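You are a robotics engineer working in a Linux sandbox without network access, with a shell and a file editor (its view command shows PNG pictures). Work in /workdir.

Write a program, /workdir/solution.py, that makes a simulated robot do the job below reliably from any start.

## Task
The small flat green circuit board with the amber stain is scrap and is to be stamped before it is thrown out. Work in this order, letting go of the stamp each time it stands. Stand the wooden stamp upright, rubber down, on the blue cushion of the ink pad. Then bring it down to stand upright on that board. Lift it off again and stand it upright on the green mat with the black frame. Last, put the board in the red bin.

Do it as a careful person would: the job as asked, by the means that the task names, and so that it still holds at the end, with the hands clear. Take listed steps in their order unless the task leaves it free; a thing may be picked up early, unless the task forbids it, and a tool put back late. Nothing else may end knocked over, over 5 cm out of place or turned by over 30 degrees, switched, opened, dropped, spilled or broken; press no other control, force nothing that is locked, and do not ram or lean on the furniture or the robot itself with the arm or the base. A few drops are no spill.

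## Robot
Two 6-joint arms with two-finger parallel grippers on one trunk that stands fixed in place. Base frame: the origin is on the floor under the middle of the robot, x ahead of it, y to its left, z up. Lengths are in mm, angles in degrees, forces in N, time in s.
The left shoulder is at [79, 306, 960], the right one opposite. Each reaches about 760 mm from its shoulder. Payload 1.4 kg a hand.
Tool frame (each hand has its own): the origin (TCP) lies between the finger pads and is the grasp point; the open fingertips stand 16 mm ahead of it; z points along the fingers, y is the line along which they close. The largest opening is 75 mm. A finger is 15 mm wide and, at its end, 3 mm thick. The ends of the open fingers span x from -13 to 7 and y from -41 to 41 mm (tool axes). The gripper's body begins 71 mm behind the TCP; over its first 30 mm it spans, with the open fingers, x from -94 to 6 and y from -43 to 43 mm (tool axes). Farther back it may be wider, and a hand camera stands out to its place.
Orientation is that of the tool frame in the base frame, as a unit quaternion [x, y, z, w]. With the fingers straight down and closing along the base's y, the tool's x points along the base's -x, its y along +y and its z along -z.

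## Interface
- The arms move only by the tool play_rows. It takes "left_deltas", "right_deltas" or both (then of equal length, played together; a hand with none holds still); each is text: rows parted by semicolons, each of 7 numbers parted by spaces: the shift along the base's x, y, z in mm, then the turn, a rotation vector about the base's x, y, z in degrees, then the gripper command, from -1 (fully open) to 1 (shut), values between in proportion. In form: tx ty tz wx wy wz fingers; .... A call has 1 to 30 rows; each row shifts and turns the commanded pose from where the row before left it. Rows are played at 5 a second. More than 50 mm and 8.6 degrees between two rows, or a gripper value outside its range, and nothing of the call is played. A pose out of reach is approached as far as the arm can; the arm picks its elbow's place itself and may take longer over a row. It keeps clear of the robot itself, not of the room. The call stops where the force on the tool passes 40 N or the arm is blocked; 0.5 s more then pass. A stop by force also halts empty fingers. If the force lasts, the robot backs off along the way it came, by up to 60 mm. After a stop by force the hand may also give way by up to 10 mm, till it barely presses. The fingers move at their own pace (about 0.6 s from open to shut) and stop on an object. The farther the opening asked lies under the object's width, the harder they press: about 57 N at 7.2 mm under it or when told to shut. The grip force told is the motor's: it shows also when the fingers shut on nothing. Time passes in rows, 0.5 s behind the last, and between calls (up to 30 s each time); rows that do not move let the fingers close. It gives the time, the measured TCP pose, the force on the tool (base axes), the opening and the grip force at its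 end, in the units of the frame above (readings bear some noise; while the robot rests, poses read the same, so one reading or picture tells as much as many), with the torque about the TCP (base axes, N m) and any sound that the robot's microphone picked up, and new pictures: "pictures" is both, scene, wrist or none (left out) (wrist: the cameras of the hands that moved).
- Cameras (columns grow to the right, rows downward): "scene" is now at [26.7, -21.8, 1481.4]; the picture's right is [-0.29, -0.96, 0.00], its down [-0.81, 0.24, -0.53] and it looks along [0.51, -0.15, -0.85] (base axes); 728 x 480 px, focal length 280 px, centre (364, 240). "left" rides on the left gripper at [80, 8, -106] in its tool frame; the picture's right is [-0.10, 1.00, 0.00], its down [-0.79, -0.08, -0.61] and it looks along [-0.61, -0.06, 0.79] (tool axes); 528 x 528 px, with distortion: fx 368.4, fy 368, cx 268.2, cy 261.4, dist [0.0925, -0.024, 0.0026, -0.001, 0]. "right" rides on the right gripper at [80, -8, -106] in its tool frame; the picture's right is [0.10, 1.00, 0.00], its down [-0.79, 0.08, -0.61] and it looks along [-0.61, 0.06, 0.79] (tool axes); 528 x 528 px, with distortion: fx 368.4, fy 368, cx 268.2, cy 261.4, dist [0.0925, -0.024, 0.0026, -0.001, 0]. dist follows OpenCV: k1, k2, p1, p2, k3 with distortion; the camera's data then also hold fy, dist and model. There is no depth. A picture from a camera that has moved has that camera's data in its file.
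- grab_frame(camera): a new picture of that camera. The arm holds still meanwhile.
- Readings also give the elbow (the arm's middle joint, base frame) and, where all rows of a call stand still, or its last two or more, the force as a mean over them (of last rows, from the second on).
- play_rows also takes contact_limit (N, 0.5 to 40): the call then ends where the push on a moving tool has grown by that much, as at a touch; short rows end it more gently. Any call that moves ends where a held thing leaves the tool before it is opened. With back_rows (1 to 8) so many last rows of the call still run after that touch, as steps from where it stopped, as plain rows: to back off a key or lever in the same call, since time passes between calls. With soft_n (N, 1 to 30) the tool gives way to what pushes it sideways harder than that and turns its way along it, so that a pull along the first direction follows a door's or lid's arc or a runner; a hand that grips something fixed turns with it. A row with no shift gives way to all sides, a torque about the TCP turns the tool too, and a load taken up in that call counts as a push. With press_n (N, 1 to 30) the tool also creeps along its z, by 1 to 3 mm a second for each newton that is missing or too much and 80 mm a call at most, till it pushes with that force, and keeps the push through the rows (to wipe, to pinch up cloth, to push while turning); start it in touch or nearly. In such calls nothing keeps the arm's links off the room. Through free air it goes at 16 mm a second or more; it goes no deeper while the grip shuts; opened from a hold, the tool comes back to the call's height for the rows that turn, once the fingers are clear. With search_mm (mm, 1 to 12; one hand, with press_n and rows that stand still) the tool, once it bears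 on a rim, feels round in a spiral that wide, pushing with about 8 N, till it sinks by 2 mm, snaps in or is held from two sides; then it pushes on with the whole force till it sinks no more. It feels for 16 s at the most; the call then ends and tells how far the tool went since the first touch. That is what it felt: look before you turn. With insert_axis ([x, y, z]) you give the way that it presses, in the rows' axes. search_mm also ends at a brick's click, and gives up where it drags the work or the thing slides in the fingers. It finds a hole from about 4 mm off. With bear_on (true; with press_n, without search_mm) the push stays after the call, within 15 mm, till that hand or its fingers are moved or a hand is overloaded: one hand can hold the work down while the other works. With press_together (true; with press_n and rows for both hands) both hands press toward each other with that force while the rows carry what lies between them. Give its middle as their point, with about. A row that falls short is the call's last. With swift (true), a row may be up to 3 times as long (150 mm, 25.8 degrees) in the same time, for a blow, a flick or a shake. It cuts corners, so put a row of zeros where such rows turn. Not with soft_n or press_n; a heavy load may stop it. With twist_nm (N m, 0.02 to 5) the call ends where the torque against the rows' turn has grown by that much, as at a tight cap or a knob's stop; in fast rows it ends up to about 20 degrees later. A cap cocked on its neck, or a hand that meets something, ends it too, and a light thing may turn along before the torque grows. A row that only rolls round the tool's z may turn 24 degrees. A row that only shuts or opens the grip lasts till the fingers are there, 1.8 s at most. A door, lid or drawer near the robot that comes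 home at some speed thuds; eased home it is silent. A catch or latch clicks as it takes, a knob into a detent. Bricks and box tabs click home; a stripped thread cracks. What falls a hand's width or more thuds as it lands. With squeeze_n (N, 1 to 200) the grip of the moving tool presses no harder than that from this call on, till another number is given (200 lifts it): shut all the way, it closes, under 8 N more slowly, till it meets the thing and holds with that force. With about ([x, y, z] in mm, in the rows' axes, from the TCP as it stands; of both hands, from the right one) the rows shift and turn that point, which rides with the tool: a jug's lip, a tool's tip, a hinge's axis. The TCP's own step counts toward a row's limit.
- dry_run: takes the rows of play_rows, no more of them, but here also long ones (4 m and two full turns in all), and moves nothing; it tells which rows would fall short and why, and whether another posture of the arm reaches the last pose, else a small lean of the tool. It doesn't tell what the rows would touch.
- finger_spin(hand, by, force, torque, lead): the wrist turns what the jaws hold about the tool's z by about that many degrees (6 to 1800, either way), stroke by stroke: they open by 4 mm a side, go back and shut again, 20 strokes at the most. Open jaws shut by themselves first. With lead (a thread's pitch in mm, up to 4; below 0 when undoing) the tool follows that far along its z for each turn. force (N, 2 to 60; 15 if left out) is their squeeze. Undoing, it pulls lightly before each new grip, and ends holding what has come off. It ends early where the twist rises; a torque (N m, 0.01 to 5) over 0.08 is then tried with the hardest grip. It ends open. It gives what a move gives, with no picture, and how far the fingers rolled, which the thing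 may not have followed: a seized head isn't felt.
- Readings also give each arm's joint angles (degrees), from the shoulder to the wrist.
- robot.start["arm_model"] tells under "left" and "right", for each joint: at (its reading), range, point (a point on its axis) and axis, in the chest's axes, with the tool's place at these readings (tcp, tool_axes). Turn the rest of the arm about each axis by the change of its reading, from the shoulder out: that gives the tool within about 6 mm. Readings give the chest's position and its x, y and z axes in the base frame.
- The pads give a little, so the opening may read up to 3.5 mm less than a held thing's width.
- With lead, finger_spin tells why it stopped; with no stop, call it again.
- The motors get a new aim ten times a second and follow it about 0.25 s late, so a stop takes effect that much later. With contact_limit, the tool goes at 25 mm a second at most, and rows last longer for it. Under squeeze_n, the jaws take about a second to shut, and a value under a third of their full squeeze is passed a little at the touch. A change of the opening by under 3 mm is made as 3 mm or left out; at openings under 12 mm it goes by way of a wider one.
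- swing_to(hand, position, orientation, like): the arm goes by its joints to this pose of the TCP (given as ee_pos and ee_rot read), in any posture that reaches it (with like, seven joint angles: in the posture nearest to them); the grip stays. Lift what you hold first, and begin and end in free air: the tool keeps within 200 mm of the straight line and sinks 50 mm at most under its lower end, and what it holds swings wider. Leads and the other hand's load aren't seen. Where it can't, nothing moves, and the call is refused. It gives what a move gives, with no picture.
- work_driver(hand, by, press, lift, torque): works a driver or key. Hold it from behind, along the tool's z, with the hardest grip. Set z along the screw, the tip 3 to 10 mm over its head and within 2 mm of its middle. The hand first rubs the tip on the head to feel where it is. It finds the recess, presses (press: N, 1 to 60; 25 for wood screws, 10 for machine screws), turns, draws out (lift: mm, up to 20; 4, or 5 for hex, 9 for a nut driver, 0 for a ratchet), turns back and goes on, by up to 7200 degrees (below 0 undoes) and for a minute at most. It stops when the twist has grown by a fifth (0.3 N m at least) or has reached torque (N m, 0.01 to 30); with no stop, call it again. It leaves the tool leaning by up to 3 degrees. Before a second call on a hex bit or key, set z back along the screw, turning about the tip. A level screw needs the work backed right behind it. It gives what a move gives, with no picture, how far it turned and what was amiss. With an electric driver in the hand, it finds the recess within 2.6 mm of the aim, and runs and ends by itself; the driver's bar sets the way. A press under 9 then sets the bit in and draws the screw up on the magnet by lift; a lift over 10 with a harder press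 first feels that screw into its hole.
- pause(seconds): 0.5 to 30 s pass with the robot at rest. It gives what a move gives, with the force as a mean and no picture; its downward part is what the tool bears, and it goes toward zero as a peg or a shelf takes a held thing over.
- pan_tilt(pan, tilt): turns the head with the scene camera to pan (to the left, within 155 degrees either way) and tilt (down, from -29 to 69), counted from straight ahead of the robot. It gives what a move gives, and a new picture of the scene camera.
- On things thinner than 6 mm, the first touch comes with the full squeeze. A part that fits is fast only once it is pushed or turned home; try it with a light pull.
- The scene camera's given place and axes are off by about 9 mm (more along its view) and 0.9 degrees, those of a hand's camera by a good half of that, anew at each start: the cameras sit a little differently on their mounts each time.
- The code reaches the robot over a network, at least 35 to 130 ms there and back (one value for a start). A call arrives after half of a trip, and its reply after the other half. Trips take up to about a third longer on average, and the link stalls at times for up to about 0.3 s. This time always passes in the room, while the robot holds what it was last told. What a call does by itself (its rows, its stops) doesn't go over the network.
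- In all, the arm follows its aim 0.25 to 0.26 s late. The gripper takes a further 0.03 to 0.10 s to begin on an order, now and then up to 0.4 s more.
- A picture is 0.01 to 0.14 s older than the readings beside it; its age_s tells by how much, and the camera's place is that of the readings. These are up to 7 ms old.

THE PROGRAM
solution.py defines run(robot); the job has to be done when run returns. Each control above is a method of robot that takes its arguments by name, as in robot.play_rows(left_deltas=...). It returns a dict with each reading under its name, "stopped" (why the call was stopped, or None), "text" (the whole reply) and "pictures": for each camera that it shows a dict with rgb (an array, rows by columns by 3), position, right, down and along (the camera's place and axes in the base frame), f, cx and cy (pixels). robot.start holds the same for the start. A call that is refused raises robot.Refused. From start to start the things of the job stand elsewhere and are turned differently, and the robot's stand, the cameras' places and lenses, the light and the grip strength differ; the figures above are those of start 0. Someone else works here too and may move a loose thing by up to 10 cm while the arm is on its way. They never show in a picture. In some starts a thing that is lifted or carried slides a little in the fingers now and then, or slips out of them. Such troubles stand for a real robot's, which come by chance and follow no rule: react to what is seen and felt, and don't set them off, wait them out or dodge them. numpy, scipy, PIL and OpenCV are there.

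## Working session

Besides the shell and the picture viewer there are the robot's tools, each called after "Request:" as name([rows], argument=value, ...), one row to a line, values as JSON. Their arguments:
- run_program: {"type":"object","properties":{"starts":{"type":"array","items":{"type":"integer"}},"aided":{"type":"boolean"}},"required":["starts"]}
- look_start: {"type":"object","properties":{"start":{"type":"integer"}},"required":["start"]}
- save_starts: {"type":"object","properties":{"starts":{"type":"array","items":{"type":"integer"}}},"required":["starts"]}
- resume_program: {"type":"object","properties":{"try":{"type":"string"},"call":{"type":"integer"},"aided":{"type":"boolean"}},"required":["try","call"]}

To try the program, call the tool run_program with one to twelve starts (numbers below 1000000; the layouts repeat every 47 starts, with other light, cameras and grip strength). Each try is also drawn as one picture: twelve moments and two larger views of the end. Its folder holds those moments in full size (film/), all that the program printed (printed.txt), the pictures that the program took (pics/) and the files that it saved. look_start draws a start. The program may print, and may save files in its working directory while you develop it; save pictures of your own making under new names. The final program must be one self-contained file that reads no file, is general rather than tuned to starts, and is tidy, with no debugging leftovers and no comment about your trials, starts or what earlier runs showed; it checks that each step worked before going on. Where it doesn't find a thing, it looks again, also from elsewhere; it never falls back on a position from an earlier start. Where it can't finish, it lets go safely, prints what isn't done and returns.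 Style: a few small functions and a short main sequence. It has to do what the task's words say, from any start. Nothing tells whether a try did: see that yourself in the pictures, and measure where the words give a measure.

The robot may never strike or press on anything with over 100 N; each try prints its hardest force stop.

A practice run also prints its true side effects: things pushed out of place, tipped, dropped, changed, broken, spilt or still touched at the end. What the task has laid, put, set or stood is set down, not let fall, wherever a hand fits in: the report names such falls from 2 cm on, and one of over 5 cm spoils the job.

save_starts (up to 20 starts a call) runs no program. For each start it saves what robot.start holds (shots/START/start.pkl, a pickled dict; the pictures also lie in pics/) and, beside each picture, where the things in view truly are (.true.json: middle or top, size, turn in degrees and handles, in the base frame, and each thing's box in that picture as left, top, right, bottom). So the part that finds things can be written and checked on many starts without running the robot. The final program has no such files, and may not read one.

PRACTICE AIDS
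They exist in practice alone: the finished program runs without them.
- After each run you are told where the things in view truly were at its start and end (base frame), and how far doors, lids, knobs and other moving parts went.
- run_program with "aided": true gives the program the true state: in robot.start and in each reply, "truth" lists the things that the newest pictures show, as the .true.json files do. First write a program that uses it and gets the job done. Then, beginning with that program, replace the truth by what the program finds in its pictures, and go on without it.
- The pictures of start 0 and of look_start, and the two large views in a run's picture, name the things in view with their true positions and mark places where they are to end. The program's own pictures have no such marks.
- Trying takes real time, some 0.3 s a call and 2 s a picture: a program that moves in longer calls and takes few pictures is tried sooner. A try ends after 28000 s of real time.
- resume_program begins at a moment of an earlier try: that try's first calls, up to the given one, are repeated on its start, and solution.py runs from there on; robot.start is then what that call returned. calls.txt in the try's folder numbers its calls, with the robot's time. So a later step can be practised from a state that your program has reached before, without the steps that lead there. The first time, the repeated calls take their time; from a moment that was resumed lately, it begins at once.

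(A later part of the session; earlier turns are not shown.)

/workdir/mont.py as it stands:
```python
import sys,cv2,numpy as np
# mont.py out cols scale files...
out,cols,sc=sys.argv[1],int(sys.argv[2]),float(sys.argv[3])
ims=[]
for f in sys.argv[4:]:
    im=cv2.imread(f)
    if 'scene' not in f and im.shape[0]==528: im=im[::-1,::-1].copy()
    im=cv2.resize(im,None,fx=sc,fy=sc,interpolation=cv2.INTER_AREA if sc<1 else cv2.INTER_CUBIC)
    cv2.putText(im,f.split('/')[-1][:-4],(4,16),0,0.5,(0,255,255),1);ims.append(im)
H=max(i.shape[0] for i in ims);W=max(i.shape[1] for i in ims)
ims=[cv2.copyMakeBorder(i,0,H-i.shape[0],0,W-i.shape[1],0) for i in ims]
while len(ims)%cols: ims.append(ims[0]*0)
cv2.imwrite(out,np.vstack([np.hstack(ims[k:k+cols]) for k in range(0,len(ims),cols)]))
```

View /workdir/v/a.png

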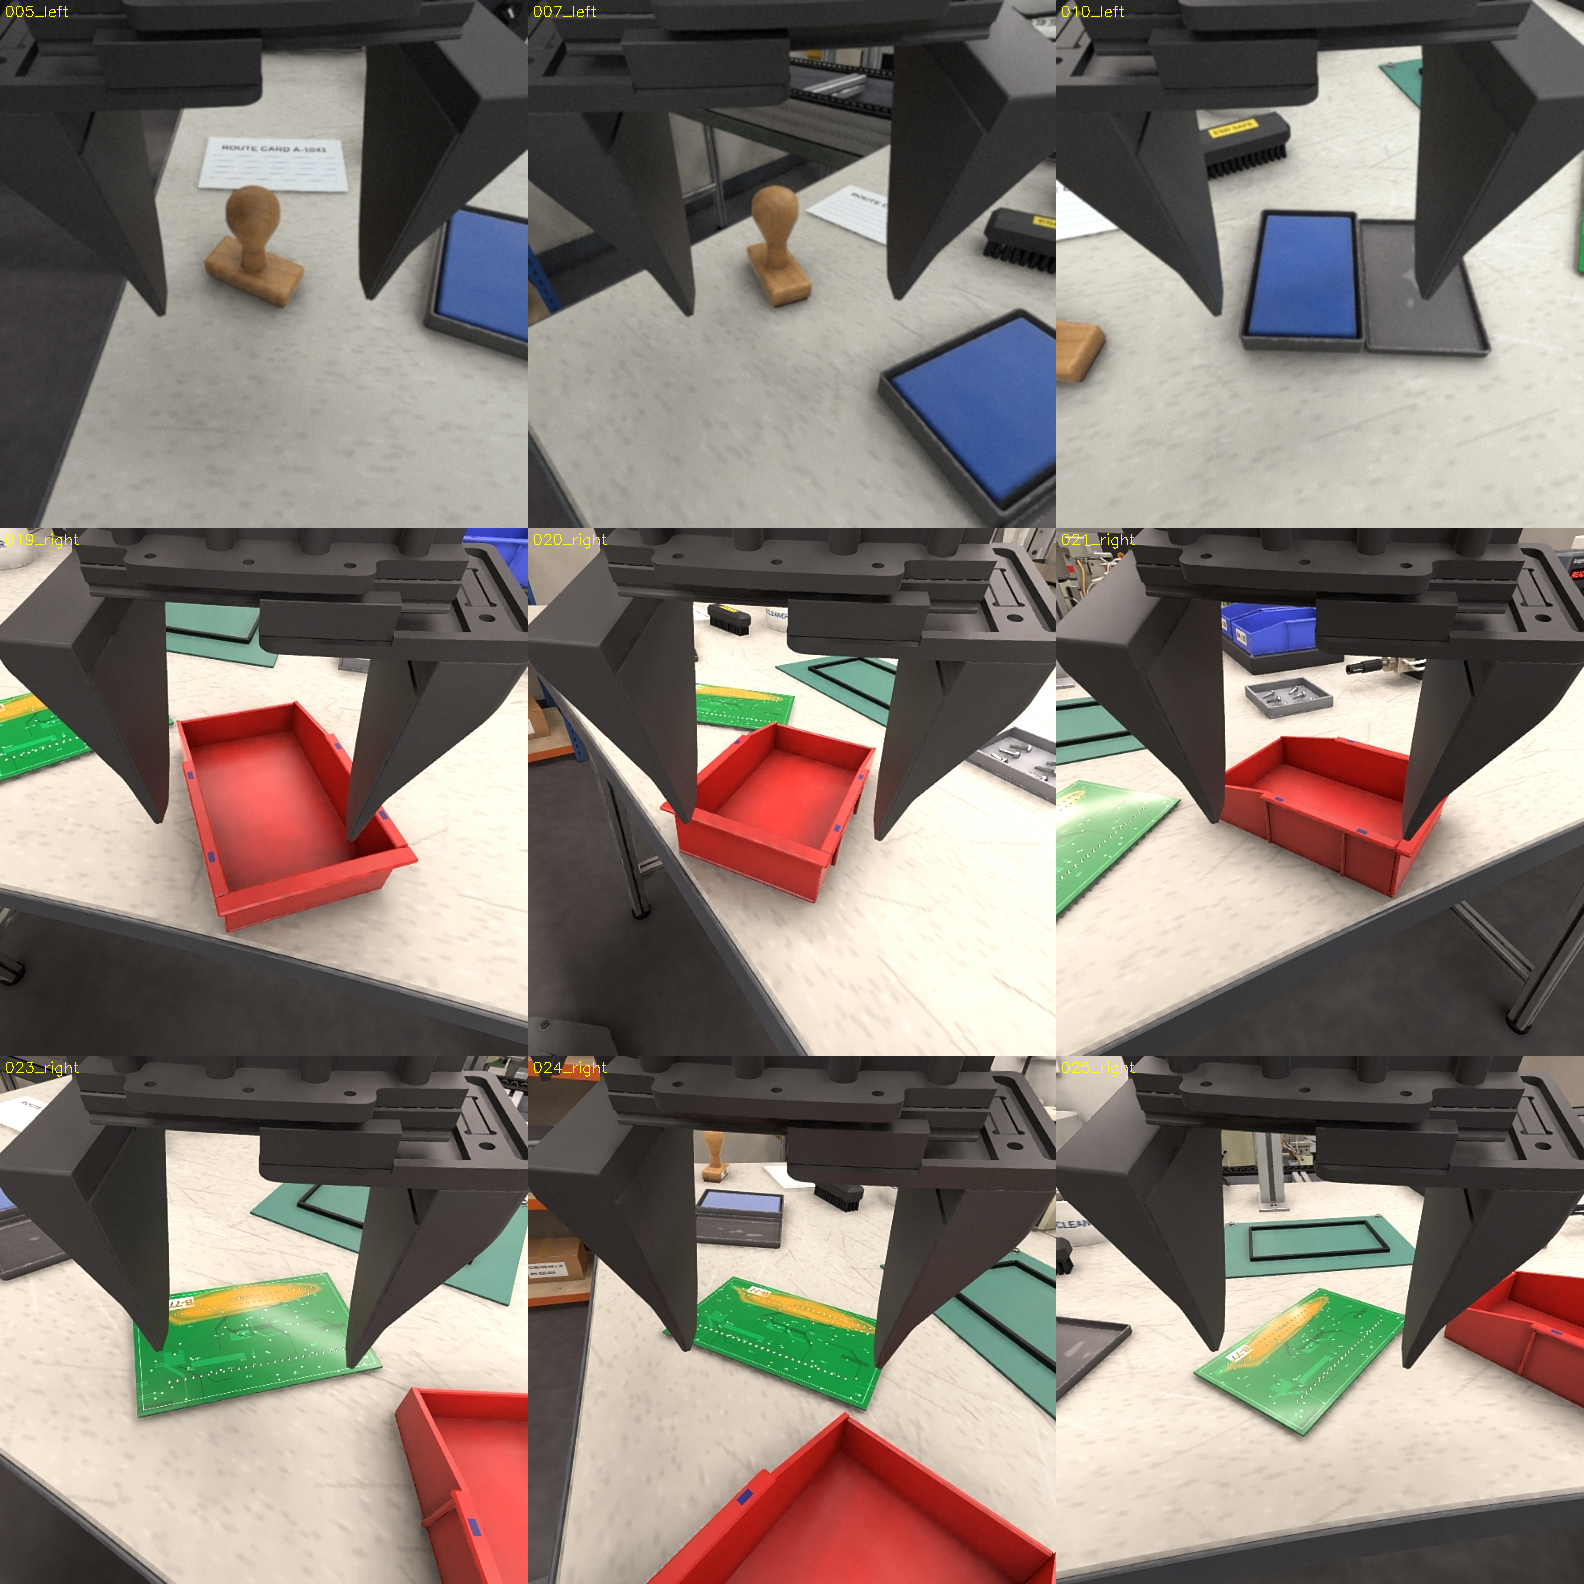

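View /workdir/runs/005_start1/film.png

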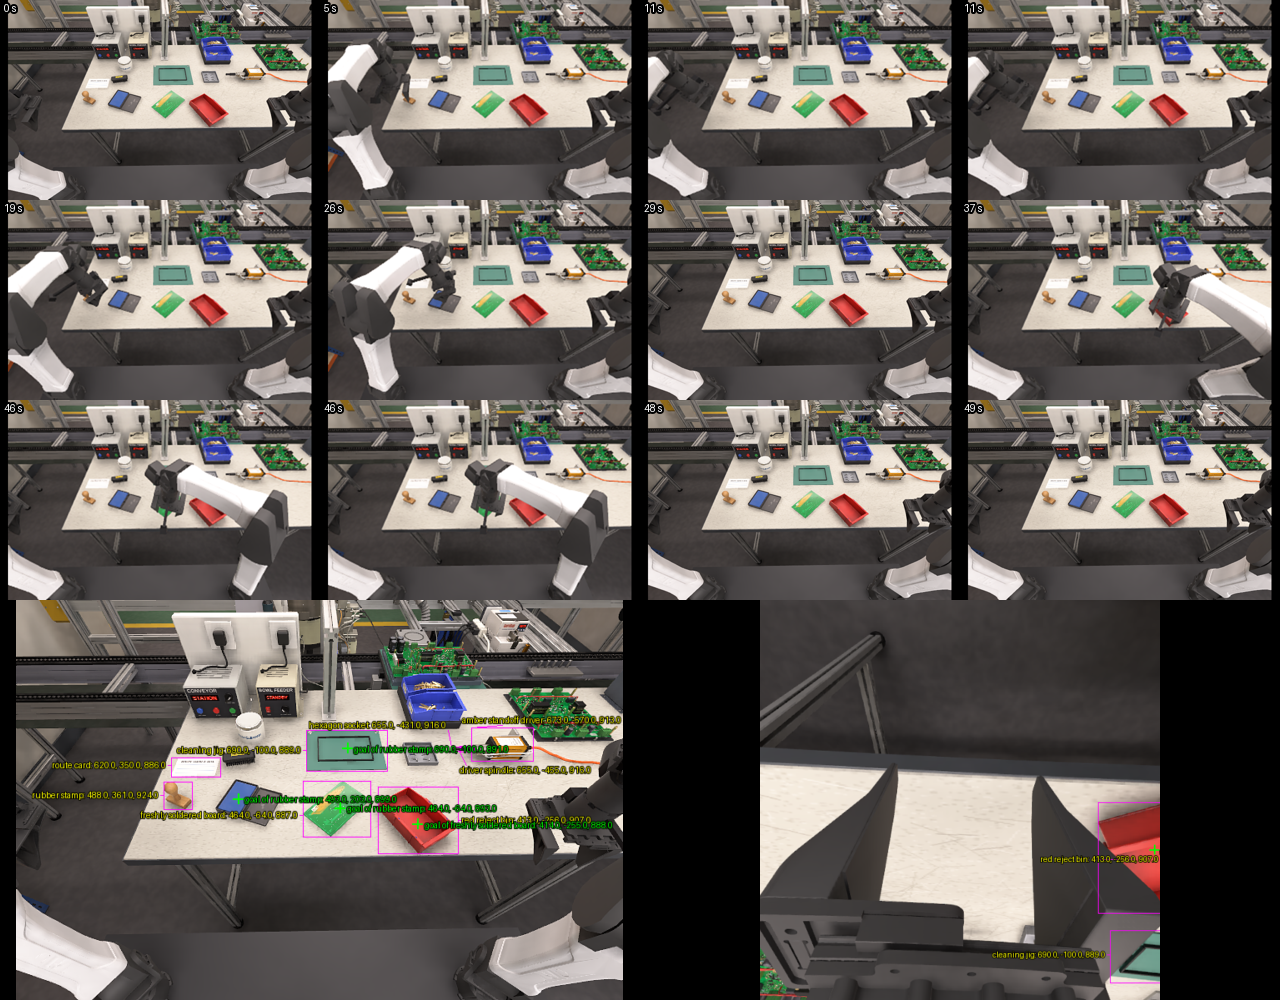

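```bash
cd /workdir; cat > ex0.py <<'E'
import pickle, time, os
import numpy as np
from scipy.spatial.transform import Rotation as Rot
np.set_printoptions(precision=1,suppress=True,linewidth=200)
DOWN=np.diag([-1.,1,-1])
def rx(a): return Rot.from_euler('x',a,degrees=True).as_matrix()
def rz(a): return Rot.from_euler('z',a,degrees=True).as_matrix()
def ry(a): return Rot.from_euler('y',a,degrees=True).as_matrix()
def aim(az,tilt,roll=0): return rz(az)@ry(-tilt)@DOWN@rz(roll)
SIDE={'left':1,'right':-1}
LO=np.array([-140,-88,16,-88,-88,-118]);HI=np.array([140,118,175,88,88,118])
def fk(h,q):
    P=q[1]+q[2]+q[3]
    W=np.array([20,0,0])+ry(q[1])@[0,0,264]+ry(q[1]+q[2])@[-60,0,245]+ry(P)@[0,0,74]
    R=rz(q[0])@ry(P)@rx(q[4])@rz(q[5])
    return np.array([60,300*SIDE[h],960])+rz(q[0])@W+R@[44,0,166.2],R
def ik(h,p,R):
    W=p-R@[44,0,166.2]-[60,300*SIDE[h],960]
    yaw=np.degrees(np.arctan2(W[1],W[0]))
    M=rz(-yaw)@R
    P=np.degrees(np.arctan2(M[0,2],M[2,2]));q4=np.degrees(np.arcsin(np.clip(-M[1,2],-1,1)));q5=np.degrees(np.arctan2(M[1,0],M[1,1]))
    P=(P+45)%360-45
    r=np.hypot(W[0],W[1])-20-74*np.sin(np.radians(P));z=W[2]-74*np.cos(np.radians(P))
    c=(r*r+z*z-264**2-252.24**2)/(2*264*252.24)
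    if abs(c)>1: return None
    b=np.arccos(c)
    q1=np.degrees(np.arctan2(r,z)-np.arctan2(252.24*np.sin(b),264+252.24*c));q2=np.degrees(b)+13.76
    return np.array([yaw,q1,q2,P-q1-q2,q4,q5])
def margin(q): return -99 if q is None else min((q-LO).min(),(HI-q).min())
LOG=[]
class Arm:
    def __init__(s,robot,h):
        s.r=robot;s.h=h;s.last=robot.start;s.g=-1 if robot.start[h+'_grip_width']>70 else 1;s.sync()
    def meas(s): return np.array(s.last[s.h+'_ee_pos']),Rot.from_quat(s.last[s.h+'_ee_rot']).as_matrix()
    def sync(s): s.p,s.R=s.meas()
    def rows(s,poses,p=None,R=None):
        p=s.p if p is None else p;R=s.R if R is None else R;out=[]
        for pp,RR in poses:
            out.append(' '.join('%.3f'%v for v in [*(pp-p),*np.degrees(Rot.from_matrix(RR@R.T).as_rotvec()),s.g]));p,R=pp,RR
        return out
    def play(s,poses,hold=0,tag='',quiet=False,**kw):
        poses=poses+[poses[-1]]*hold
        for k in range(0,len(poses),30):
            ch=poses[k:k+30]
            r=s.r.play_rows(**{s.h+'_deltas':';'.join(s.rows(ch))},**kw)
            s.p,s.R=ch[-1];s.last=r
            ex=[x for x in r['text'].split('\n') if not x.startswith(('left_','right_','chest','head','t:','truth','left joints','right joints'))]
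            if r['stopped'] or 'out of reach' in r['text']: break
        m=s.meas()
        if not quiet or ex: print(tag,s.h[0],'t',r['t'],'cmd',s.p,'err',m[0]-s.p,np.degrees(Rot.from_matrix(m[1]@s.R.T).as_rotvec()),'F',r[s.h+'_force'],'w',r[s.h+'_grip_width'],r['stopped'] or '',ex or '')
        LOG.append((tag,s.h,s.p,s.R,r))
        if r['stopped'] or 'out of reach' in r['text']: s.sync()
        return r
    def move(s,p,R=None,g=None,step=40,**kw):
        p=np.array(p,float);R=s.R if R is None else R
        s.g=s.g if g is None else g
        d=p-s.p;w=Rot.from_matrix(R@s.R.T).as_rotvec()
        n=int(max(1,np.ceil(np.linalg.norm(d)/step),np.ceil(np.degrees(np.linalg.norm(w))/7*40/step)))
        return s.play([(s.p+d*k/n,Rot.from_rotvec(w*k/n).as_matrix()@s.R) for k in range(1,n+1)],**kw)
    def jmove(s,p,R,g=None,**kw):
        s.g=s.g if g is None else g
        a,b=ik(s.h,s.p,s.R),ik(s.h,np.array(p,float),R)
        if margin(b)<0: print('NOIK',kw.get('tag'),p,b);return
        for n in range(1,200):
            ps=[fk(s.h,a+(b-a)*k/n) for k in range(n+1)]
            if all(np.linalg.norm(u[0]-v[0])<45 and np.degrees(Rot.from_matrix(u[1]@v[1].T).magnitude())<8 for u,v in zip(ps,ps[1:])): break
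        return s.play(ps[1:],**kw)
def save():
    pickle.dump(LOG,open('log.pkl','wb'))
def truths(r): return {t['name']+('_top' if 'top' in t else ''):t for t in r['truth']}
E
cat > e2.py <<'E'
def run(robot):
    L,R=Arm(robot,'left'),Arm(robot,'right')
    LOG.append(('start','',0,0,robot.start))
    LOG.append(('head','',0,0,robot.pan_tilt(pan=0,tilt=69)))
    L.jmove([330,250,1100],aim(-30,40))
    L.jmove([250,150,1020],aim(-120,10),pictures='wrist',hold=2,tag='plate')
    L.jmove([200,50,1020],aim(-120,20),pictures='wrist',hold=2,tag='plate')
    R.jmove([350,-150,1120],aim(60,70,0),tag='r')
    L.jmove([330,150,1200],aim(-70,80,0),tag='l')
    for az,t,ro in ((90,90,90),(90,90,0),(90,90,-90)):
        R.jmove([260,20,1200],aim(az,t,ro),pictures='scene',hold=2,tag='show')
    R.jmove([330,-150,1050],aim(10,10,0),hold=2,tag='show')
    L.jmove([330,150,1100],aim(-90,50,0),tag='l',pictures='both')
    L.jmove([260,460,1030],aim(0,10))
    R.jmove([330,-100,1050],aim(40,80,0),hold=2,tag='pre')
    # probing
    for yb in (-200,-100,0,100):
      for az in (-20,0,20,35,50):
        for t in (90,75,60):
          for ro in (90,-90):
            RR=aim(az,t,ro);p=np.array([285,yb,887.+(90-t)*2.4]);q=ik('right',p,RR)
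            if margin(q)<0: continue
            a=ik('right',R.p,R.R)
            ps=[fk('right',a+(q-a)*k/25) for k in range(1,26)]
            tx=robot.dry_run(right_deltas=';'.join(R.rows(ps)))['text']
            print(yb,az,t,ro,'W',p-RR@[44,0,166.2],q,tx[:150].replace('\n','|'))
    save()
E
cat ex0.py e2.py > solution.py
```

```text
(no output)
```

Request:
run_program(starts=[1])

```text
start 1: the program ran to its end; ended at 42 s after 67 calls; force stops 0; side effects: none; picture: runs/006_start1/film.png
truly, at the start (base frame, mm): rubber stamp middle [488.0, 361.0, 924.0], turned 64.0 degrees; ink pad top [493.0, 203.0, 899.0], turned 160.0 degrees; freshly soldered board middle [464.0, -64.0, 887.0], turned 136.0 degrees; cleaning jig middle [690.0, -100.0, 889.0], turned -90.0 degrees; red reject bin top [414.0, -255.0, 888.0], turned -150.0 degrees; red reject bin middle [413.0, -256.0, 907.0], turned -150.0 degrees; ink pad middle [481.0, 169.0, 893.0], turned 160.0 degrees; route card middle [620.0, 350.0, 886.0], turned -90.0 degrees; driver spindle middle [655.0, -455.0, 916.0], slid to -0.0 (shut 0.0, open 8.0); hexagon socket middle [655.0, -431.0, 916.0], turned to 0.0 degrees (shut 0.0, open 360.0); steel screw middle [636.0, -345.0, 891.0], turned -41.0 degrees
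truly, at the end (base frame, mm): rubber stamp middle [488.0, 361.0, 924.0], turned 64.0 degrees; ink pad top [493.0, 203.0, 899.0], turned 160.0 degrees; freshly soldered board middle [464.0, -64.0, 887.0], turned 136.0 degrees; cleaning jig middle [690.0, -100.0, 889.0], turned -90.0 degrees; red reject bin middle [413.0, -256.0, 907.0], turned -150.0 degrees; ink pad middle [481.0, 169.0, 893.0], turned 160.0 degrees; route card middle [620.0, 350.0, 886.0], turned -90.0 degrees; steel screw middle [636.0, -345.0, 891.0], turned -41.0 degrees; grey screw dish middle [660.0, -330.0, 892.0], turned -90.0 degrees
truly, parts that move: driver spindle slides from 0 (shut) to 8 (open) mm: -0 at the start, -0 to -0 on the way, -0 at the end; hexagon socket turns from 0 (shut) to 360 (open) degrees: 0 at the start, 0 to 0 on the way, 0 at the end
.8] every row is in reach
0 35 75 90 W [ 178.7 -128.1  966. ] [ 55.4   6.3 166.9 -67.2  19.6  95.5] every row is in reach
0 35 75 -90 W [128.3 -56.  966. ] [ 74.4  12.1 156.3 -59.3  37.8 -78. ] every row is in reach
0 35 60 90 W [ 192.3 -118.6 1042.1] [ 53.9 -16.  151.6 -14.2  16.3  99.7] every row is in reach
0 35 60 -90 W [ 141.9  -46.5 1042.1] [ 72.1  -5.5 142.2 -10.8  31.5 -69.3] every row is in reach
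0 50 75 90 W [ 215.5 -151.3  966. ] [ 43.7   7.7 165.6 -68.2  -6.1  88.4] every row is in reach
0 50 75 -90 W [148.1 -94.7 966. ] [ 66.8   8.8 163.6 -66.8  16.2 -85.5] every row is in reach
0 50 60 90 W [ 226.2 -138.5 1042.1] [ 44.2 -14.1 150.7 -16.5  -5.   87.1] every row is in reach
0 50 60 -90 W [ 158.8  -82.  1042.1] [ 65.6 -12.1 149.  -16.   13.5 -82. ] every row is in reach
100 0 90 -90 W [118.8 144.  887. ] [ 82.5  57.4 104.9 -72.3  82.5 -90. ] right hand would fall short: row 25 (row 25: the arm would meet the robot's body; short by 20.0 mm and 3.0 degrees; no clear posture reaches the last 
100 0 75 -90 W [124.5 144.  966. ] [ 81.7  41.6  92.2  18.   72.9 -29.3] every row is in reach
100 0 60 -90 W [ 141.1  144.  1042.1] [ 79.7  38.2  78.1  46.4  58.4 -20.1] every row is in reach
100 20 90 -90 W [113.8  84.5 887. ] [ 82.   51.7 121.9 -83.6  62.  -90. ] right hand would fall short: row 25 (row 25: the arm would meet the robot's body; short by 18.0 mm and 3.0 degrees; no clear posture reaches the last 
100 20 75 90 W [149.2   3.7 966. ] [ 73.6  20.2 140.4 -46.3  51.1 109.4] every row is in reach
100 20 75 -90 W [119.1  86.4 966. ] [ 81.3  30.7 120.2 -31.7  57.9 -64.7] every row is in reach
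100 20 60 -90 W [ 134.7   92.1 1042.1] [ 79.2  22.6 106.1   9.8  48.1 -50. ] every row is in reach
100 35 75 90 W [178.7 -28.1 966. ] [ 66.4  18.9 146.3 -57.8  30.2  99. ] every row is in reach
100 35 75 -90 W [128.3  44.  966. ] [ 78.8  25.9 132.5 -48.   41.9 -76.1] every row is in reach
100 35 60 90 W [ 192.3  -18.6 1042.1] [ 64.8   4.3 133.3 -13.9  25.5 106. ] every row is in reach
100 35 60 -90 W [ 141.9   53.5 1042.1] [ 77.   14.7 119.5  -6.4  35.4 -65.8] every row is in reach
100 50 75 90 W [215.5 -51.3 966. ] [ 58.   19.1 147.4 -61.3   7.7  92.1] every row is in reach
100 50 75 -90 W [148.1   5.3 966. ] [ 73.9  22.1 141.3 -57.1  23.  -83.5] every row is in reach
100 50 60 90 W [ 226.2  -38.5 1042.1] [ 57.6   4.1 134.5 -18.4   6.5  93.8] every row is in reach
100 50 60 -90 W [ 158.8   18.  1042.1] [ 72.7   8.8 128.6 -15.3  19.6 -78.2] every row is in reach
```

```bash
cd /workdir; head -45 runs/006_start1/printed.txt | cut -c1-170; P=runs/006_start1/pics; python3 mont.py v/a.png 3 0.9 $(ls $P/*.png | grep -v 000_)
```

```text
 l t 3.2 cmd [ 330.  250. 1100.] err [0.7 1.9 1.4] [ 0.3  0.3 -0. ] F [0.9, 1.9, 0.9] w 75.1  
plate l t 6.8 cmd [ 250.  150. 1020.] err [0.2 0.2 2.1] [-0.7 -0.   0.5] F [0.6, 1.0, 0.7] w 75.1  
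plate l t 8.4 cmd [ 200.   50. 1020.] err [ 2.9  4.2 -0.5] [0.5 0.  0.2] F [-1.8, 3.1, -1.5] w 75.1  
r r t 11.6 cmd [ 350. -150. 1120.] err [ 2.1 -2.   0.8] [-0.3  0.  -0.3] F [4.1, -2.4, 3.4] w 75.1  
l l t 15.0 cmd [ 330.  150. 1200.] err [ 1.4 -1.8 -1.8] [ 0.5  0.7 -0.1] F [3.2, 1.8, 4.2] w 75.1  
show r t 18.4 cmd [ 260.   20. 1200.] err [ 0.6 -0.2  1.5] [ 0.2 -0.5 -0.3] F [0.4, 0.6, 1.2] w 75.1  
show r t 21.8 cmd [ 260.   20. 1200.] err [ 0.9  0.4 -4.7] [-0.2  0.6  0.3] F [0.5, 0.6, -1.5] w 75.1  
show r t 25.1 cmd [ 260.   20. 1200.] err [ 1.2  0.7 -0.7] [-0.3  1.   0.2] F [2.1, 0.3, 1.5] w 75.1  
show r t 31.0 cmd [ 330. -150. 1050.] err [-1.6  0.   0.1] [0.3 0.  0.5] F [-4.7, -0.9, -2.7] w 75.1  
l l t 32.7 cmd [ 330.  150. 1100.] err [-1.4  0.3 -0.8] [-0.6  0.3  0.3] F [0.4, 1.1, -0.9] w 75.1  
 l t 36.1 cmd [ 260.  460. 1030.] err [ 0.7 -1.1 -1.6] [-0.4  0.1 -0.7] F [-1.7, -0.3, -1.4] w 75.1  
pre r t 39.1 cmd [ 330. -100. 1050.] err [-0.  -0.9  2. ] [ 0.3  0.5 -0.3] F [1.7, -0.2, 1.3] w 75.1  
-200 -20 75 -90 W [ 149.2 -103.7  966. ] [ 65.6   1.2 150.3  12.3  74.4 -16.7] every row is in reach
-200 -20 60 -90 W [ 164.8 -109.4 1042.1] [ 61.2 -11.1 139.5  36.7  58.9 -17.2] every row is in reach
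-200 0 75 -90 W [ 124.5 -156.   966. ] [ 65.9 -14.2 174.1 -36.6  61.8 -60. ] every row is in reach
-200 0 60 90 W [ 141.1 -244.  1042.1] [ 34.6 -62.5 165.6  22.   29.5 109.1] every row is in reach
-200 0 60 -90 W [ 141.1 -156.  1042.1] [ 60.6 -32.  155.6  16.1  49.  -48.4] every row is in reach
-200 20 60 90 W [ 164.8 -290.6 1042.1] [  5.1 -60.8 166.5  15.1 -12.8  82.4] every row is in reach
-200 20 60 -90 W [ 134.7 -207.9 1042.1] [ 51.  -53.7 165.   12.7  26.5 -73.3] every row is in reach
-200 35 60 90 W [ 192.3 -318.6 1042.1] [ -8.  -46.3 162.5  12.  -36.2  65. ] every row is in reach
-200 35 60 -90 W [ 141.9 -246.5 1042.1] [ 33.2 -64.6 167.   17.6  -1.6 -90.9] every row is in reach
-200 50 75 90 W [ 215.5 -351.3  966. ] [-18.2 -12.9 172.2 -33.4 -63.8  57. ] every row is in reach
-200 50 60 90 W [ 226.2 -338.5 1042.1] [-13.1 -29.8 154.2  17.5 -50.5  45.5] every row is in reach
-200 50 60 -90 W [ 158.8 -282.  1042.1] [  10.3  -61.1  165.1   22.8  -33.6 -112.5] every row is in reach
-100 -20 75 -90 W [149.2  -3.7 966. ] [ 73.2  24.8 118.7  48.4  74.7  12.4] every row is in reach
-100 -20 60 -90 W [ 164.8   -9.4 1042.1] [ 70.2  12.8 114.7  52.8  60.    0.3] every row is in reach
-100 0 75 -90 W [124.5 -56.  966. ] [ 75.2   6.8 150.4 -20.8  69.  -45.6] every row is in reach
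-100 0 60 -90 W [ 141.1  -56.  1042.1] [ 71.6  -4.9 136.   20.2  55.3 -33.6] every row is in reach
-100 20 75 -90 W [ 119.1 -113.6  966. ] [ 72.4   0.1 168.5 -54.8  49.9 -71.4] every row is in reach
-100 20 60 90 W [ 164.8 -190.6 1042.1] [ 46.2 -40.1 162.3   0.6  22.5 103.8] every row is in reach
-100 20 60 -90 W [ 134.7 -107.9 1042.1] [ 68.8 -20.7 151.9   0.1  40.6 -60.3] every row is in reach
-100 35 60 90 W [ 192.3 -218.6 1042.1] [ 31.6 -38.9 162.7  -3.7  -2.9  88.3] every row is in reach
-100 35 60 -90 W [ 141.9 -146.5 1042.1] [ 61.9 -31.7 159.4  -4.8  23.1 -75.8] every row is in reach
-100 50 60 90 W [ 226.2 -238.5 1042.1] [ 20.3 -30.5 158.7  -4.6 -25.4  74.1] every row is in reach
-100 50 60 -90 W [ 158.8 -182.  1042.1] [ 50.1 -39.5 162.8  -3.4   0.1 -90. ] every row is in reach
0 -20 75 -90 W [149.2  96.3 966. ] [77.3 46.3 83.3 75.9 73.3 26.4] every row is in reach
0 -20 60 -90 W [ 164.8   90.6 1042.1] [75.  34.8 83.  70.7 59.6  9.9] every row is in reach
0 0 75 -90 W [124.5  44.  966. ] [ 79.4  23.7 123.9  -2.1  71.7 -35.9] every row is in reach
0 0 60 -90 W [ 141.1   44.  1042.1] [ 76.7  16.6 111.   30.7  57.5 -25.2] every row is in reach
0 20 75 90 W [149.2 -96.3 966. ] [ 66.4   6.3 163.  -58.1  44.3 105.2] every row is in reach
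0 20 75 -90 W [119.1 -13.6 966. ] [ 78.3  16.1 145.7 -44.8  55.3 -67.2] every row is in reach
0 20 60 90 W [ 164.8  -90.6 1042.1] [ 63.4 -13.3 147.7  -6.   36.5 115.3] every row is in reach
0 20 60 -90 W [ 134.7   -7.9 1042.1] [ 75.7   2.8 131.6   1.2  45.6 -53.8] every row is in reach
0 35 75 90 W [ 178.7 -128.1  966. ] [ 55.4   6.3 166.9 -67.2  19.6  95.5] every row is in reach
0 35 75 -90 W [128.3 -56.  966. ] [ 74.4  12.1 156.3 -59.3  37.8 -78. ] every row is in reach
```

View /workdir/v/a.png

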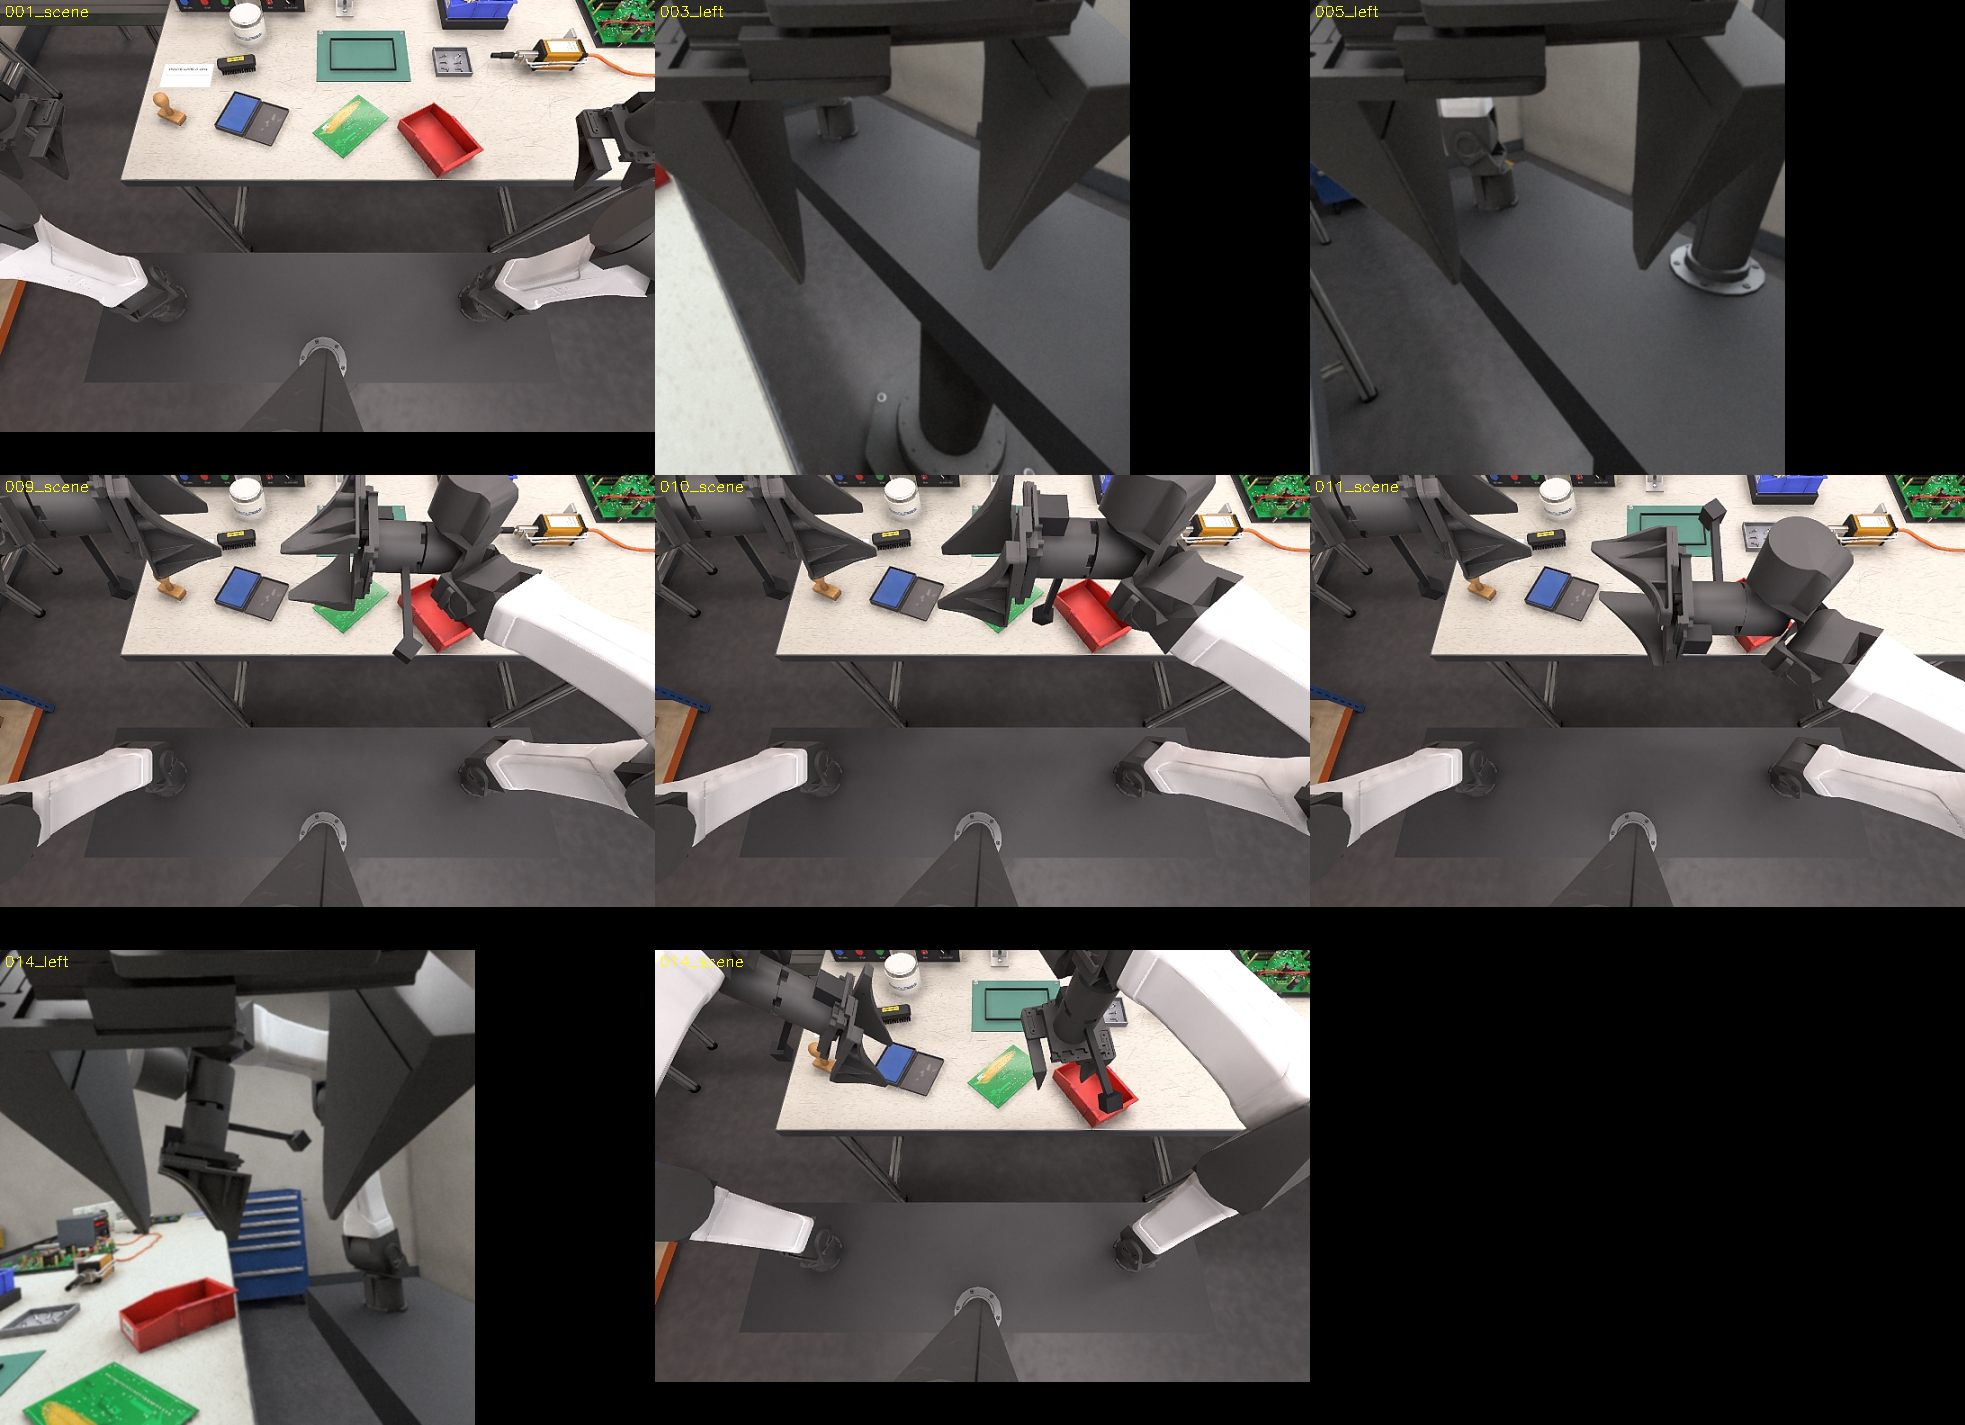

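```bash
cd /workdir; cat > e3.py <<'E'
def run(robot):
    L,R=Arm(robot,'left'),Arm(robot,'right')
    LOG.append(('start','',0,0,robot.start))
    for a in (L,R):
        if a.p[2]<1000: a.move([a.p[0],a.p[1],1000],aim(0,5),quiet=True)
        a.jmove([200,SIDE[a.h]*520,1080],aim(SIDE[a.h]*55,30),quiet=True)
    r=robot.pan_tilt(pan=0,tilt=52);LOG.append(('head','',0,0,r))
    T=truths(r)
    st=np.array(T['rubber stamp']['handles'][0]);pad=np.array(T['ink pad_top']['top']);b=np.array(T['freshly soldered board']['centre']);m=np.array(T['cleaning jig']['centre']);bn=np.array(T['red reject bin']['centre'])
    for a,ts in ((L,[('stamp',st),('pad',pad),('board',b),('mat',m)]),(R,[('bin',bn),('board',b),('pad',pad),('mat',m)])):
        for nm,t in ts:
            n=0
            for az,tilt,h in ((0,10,120),(-45,15,120),(45,15,120),(0,35,120),(30,45,120),(-30,45,120),(0,55,120),(0,70,130)):
                base=np.array([60,300*SIDE[a.h]])
                az0=np.degrees(np.arctan2(*(t[:2]-base)[::-1]))
                RR=aim(az0+az,tilt)
                p=np.array([t[0],t[1],885+h])-rz(az0+az)@[20+tilt*2,0,0]
                if margin(ik(a.h,p,RR))<3 or (tilt>60 and nm!='mat') or (nm=='stamp' and n>2): continue
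                n+=1
                a.jmove(p,RR,pictures='wrist',hold=1,tag=nm,quiet=True)
        a.jmove([200,SIDE[a.h]*520,1080],aim(SIDE[a.h]*55,30),quiet=True)
    save()
E
cat ex0.py e3.py > solution.py
```

```text
(no output)
```

Request:
run_program(starts=[1,21,24], aided=true)

```text
start 1: the program ran to its end; ended at 89 s after 39 calls; force stops 0; side effects: none; picture: runs/007_start1/film.png
truly, at the start (base frame, mm): rubber stamp middle [488.0, 361.0, 924.0], turned 64.0 degrees; ink pad top [493.0, 203.0, 899.0], turned 160.0 degrees; freshly soldered board middle [464.0, -64.0, 887.0], turned 136.0 degrees; cleaning jig middle [690.0, -100.0, 889.0], turned -90.0 degrees; red reject bin top [414.0, -255.0, 888.0], turned -150.0 degrees; red reject bin middle [413.0, -256.0, 907.0], turned -150.0 degrees; ink pad middle [481.0, 169.0, 893.0], turned 160.0 degrees; route card middle [620.0, 350.0, 886.0], turned -90.0 degrees; driver spindle middle [655.0, -455.0, 916.0], slid to -0.0 (shut 0.0, open 8.0); hexagon socket middle [655.0, -431.0, 916.0], turned to 0.0 degrees (shut 0.0, open 360.0); steel screw middle [636.0, -345.0, 891.0], turned -41.0 degrees
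truly, at the end (base frame, mm): rubber stamp middle [488.0, 361.0, 924.0], turned 64.0 degrees; ink pad top [493.0, 203.0, 899.0], turned 160.0 degrees; freshly soldered board middle [464.0, -64.0, 887.0], turned 136.0 degrees; cleaning jig middle [690.0, -100.0, 889.0], turned -90.0 degrees; red reject bin top [414.0, -255.0, 888.0], turned -150.0 degrees; red reject bin middle [413.0, -256.0, 907.0], turned -150.0 degrees
truly, parts that move: driver spindle slides from 0 (shut) to 8 (open) mm: -0 at the start, -0 to -0 on the way, -0 at the end; hexagon socket turns from 0 (shut) to 360 (open) degrees: 0 at the start, 0 to 0 on the way, 0 at the end; conveyor main switch turns from -45 (shut) to 45 (open) degrees: 45 at the start, 45 to 45 on the way, 45 at the end; blue return button slides from 0 (shut) to 4 (open) mm: -0 at the start, -0 to -0 on the way, -0 at the end; red stop button slides from 0 (shut) to 4 (open) mm: -0 at the start, -0 to -0 on the way, -0 at the end; green send button slides from 0 (shut) to 4 (open) mm: -0 at the start, -0 to -0 on the way, -0 at the end; bowl feeder switch turns from -12 (shut) to 12 (open) degrees: -12 at the start, -12 to -12 on the way, -12 at the end; feed rate dial turns from -45 (shut) to 45 (open) degrees: -45 at the start, -45 to -45 on the way, -45 at the end

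start 21: the program ran to its end; ended at 102 s after 45 calls; force stops 0; side effects: none; picture: runs/007_start21/film.png
truly, at the start (base frame, mm): rubber stamp middle [501.0, 229.0, 924.0], turned 28.0 degrees; ink pad top [404.0, 69.0, 899.0], turned -72.0 degrees; freshly soldered board middle [424.0, -81.0, 887.0], turned 174.0 degrees; cleaning jig middle [690.0, -100.0, 889.0], turned -90.0 degrees; red reject bin top [468.0, -297.0, 888.0], turned -102.0 degrees; red reject bin middle [468.0, -298.0, 907.0], turned -102.0 degrees; route card middle [620.0, 350.0, 886.0], turned -90.0 degrees; ink pad middle [439.0, 80.0, 893.0], turned -72.0 degrees; hexagon socket middle [655.0, -431.0, 916.0], turned to 0.0 degrees (shut 0.0, open 360.0); grey screw dish middle [660.0, -330.0, 892.0], turned -90.0 degrees; driver spindle middle [655.0, -455.0, 916.0], slid to -0.0 (shut 0.0, open 8.0); antistatic brush middle [580.0, 130.0, 902.0], turned -80.0 degrees; amber standoff driver middle [673.0, -570.0, 913.0], turned -180.0 degrees
truly, at the end (base frame, mm): rubber stamp middle [501.0, 229.0, 924.0], turned 28.0 degrees; ink pad top [404.0, 69.0, 899.0], turned -72.0 degrees; freshly soldered board middle [424.0, -81.0, 887.0], turned 174.0 degrees; cleaning jig middle [690.0, -100.0, 889.0], turned -90.0 degrees; red reject bin top [468.0, -297.0, 888.0], turned -102.0 degrees; red reject bin middle [468.0, -298.0, 907.0], turned -102.0 degrees
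truly, parts that move: hexagon socket turns from 0 (shut) to 360 (open) degrees: 0 at the start, 0 to 0 on the way, 0 at the end; driver spindle slides from 0 (shut) to 8 (open) mm: -0 at the start, -0 to -0 on the way, -0 at the end; conveyor main switch turns from -45 (shut) to 45 (open) degrees: 45 at the start, 45 to 45 on the way, 45 at the end; green send button slides from 0 (shut) to 4 (open) mm: -0 at the start, -0 to -0 on the way, -0 at the end; bowl feeder switch turns from -12 (shut) to 12 (open) degrees: -12 at the start, -12 to -12 on the way, -12 at the end; red stop button slides from 0 (shut) to 4 (open) mm: -0 at the start, -0 to -0 on the way, -0 at the end; feed rate dial turns from -45 (shut) to 45 (open) degrees: -45 at the start, -45 to -45 on the way, -45 at the end; blue return button slides from 0 (shut) to 4 (open) mm: -0 at the start, -0 to -0 on the way, -0 at the end

start 24: the program ran to its end; ended at 102 s after 45 calls; force stops 0; side effects: none; picture: runs/007_start24/film.png
truly, at the start (base frame, mm): rubber stamp middle [455.0, 190.0, 924.0], turned -15.0 degrees; ink pad top [407.0, 63.0, 899.0], turned -81.0 degrees; freshly soldered board middle [389.0, -116.0, 887.0], turned -25.0 degrees; cleaning jig middle [690.0, -100.0, 889.0], turned -90.0 degrees; red reject bin top [481.0, -411.0, 888.0], turned -178.0 degrees; red reject bin middle [480.0, -411.0, 907.0], turned -178.0 degrees; route card middle [620.0, 350.0, 886.0], turned -90.0 degrees; ink pad middle [443.0, 68.0, 893.0], turned -81.0 degrees; hexagon socket middle [655.0, -431.0, 916.0], turned to 0.0 degrees (shut 0.0, open 360.0); grey screw dish middle [660.0, -330.0, 892.0], turned -90.0 degrees; driver spindle middle [655.0,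 -455.0, 916.0], slid to -0.0 (shut 0.0, open 8.0); antistatic brush middle [576.0, 130.0, 902.0], turned -80.0 degrees; amber standoff driver middle [673.0, -570.0, 913.0], turned -180.0 degrees
truly, at the end (base frame, mm): rubber stamp middle [455.0, 190.0, 924.0], turned -15.0 degrees; ink pad top [407.0, 63.0, 899.0], turned -81.0 degrees; freshly soldered board middle [389.0, -116.0, 887.0], turned -25.0 degrees; cleaning jig middle [690.0, -100.0, 889.0], turned -90.0 degrees; red reject bin top [481.0, -411.0, 888.0], turned -178.0 degrees; red reject bin middle [480.0, -411.0, 907.0], turned -178.0 degrees
truly, parts that move: hexagon socket turns from 0 (shut) to 360 (open) degrees: 0 at the start, 0 to 0 on the way, 0 at the end; driver spindle slides from 0 (shut) to 8 (open) mm: -0 at the start, -0 to -0 on the way, -0 at the end; conveyor main switch turns from -45 (shut) to 45 (open) degrees: 45 at the start, 45 to 45 on the way, 45 at the end; bowl feeder switch turns from -12 (shut) to 12 (open) degrees: -12 at the start, -12 to -12 on the way, -12 at the end; green send button slides from 0 (shut) to 4 (open) mm: -0 at the start, -0 to -0 on the way, -0 at the end; feed rate dial turns from -45 (shut) to 45 (open) degrees: -45 at the start, -45 to -45 on the way, -45 at the end; red stop button slides from 0 (shut) to 4 (open) mm: -0 at the start, -0 to -0 on the way, -0 at the end; blue return button slides from 0 (shut) to 4 (open) mm: -0 at the start, -0 to -0 on the way, -0 at the end
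```

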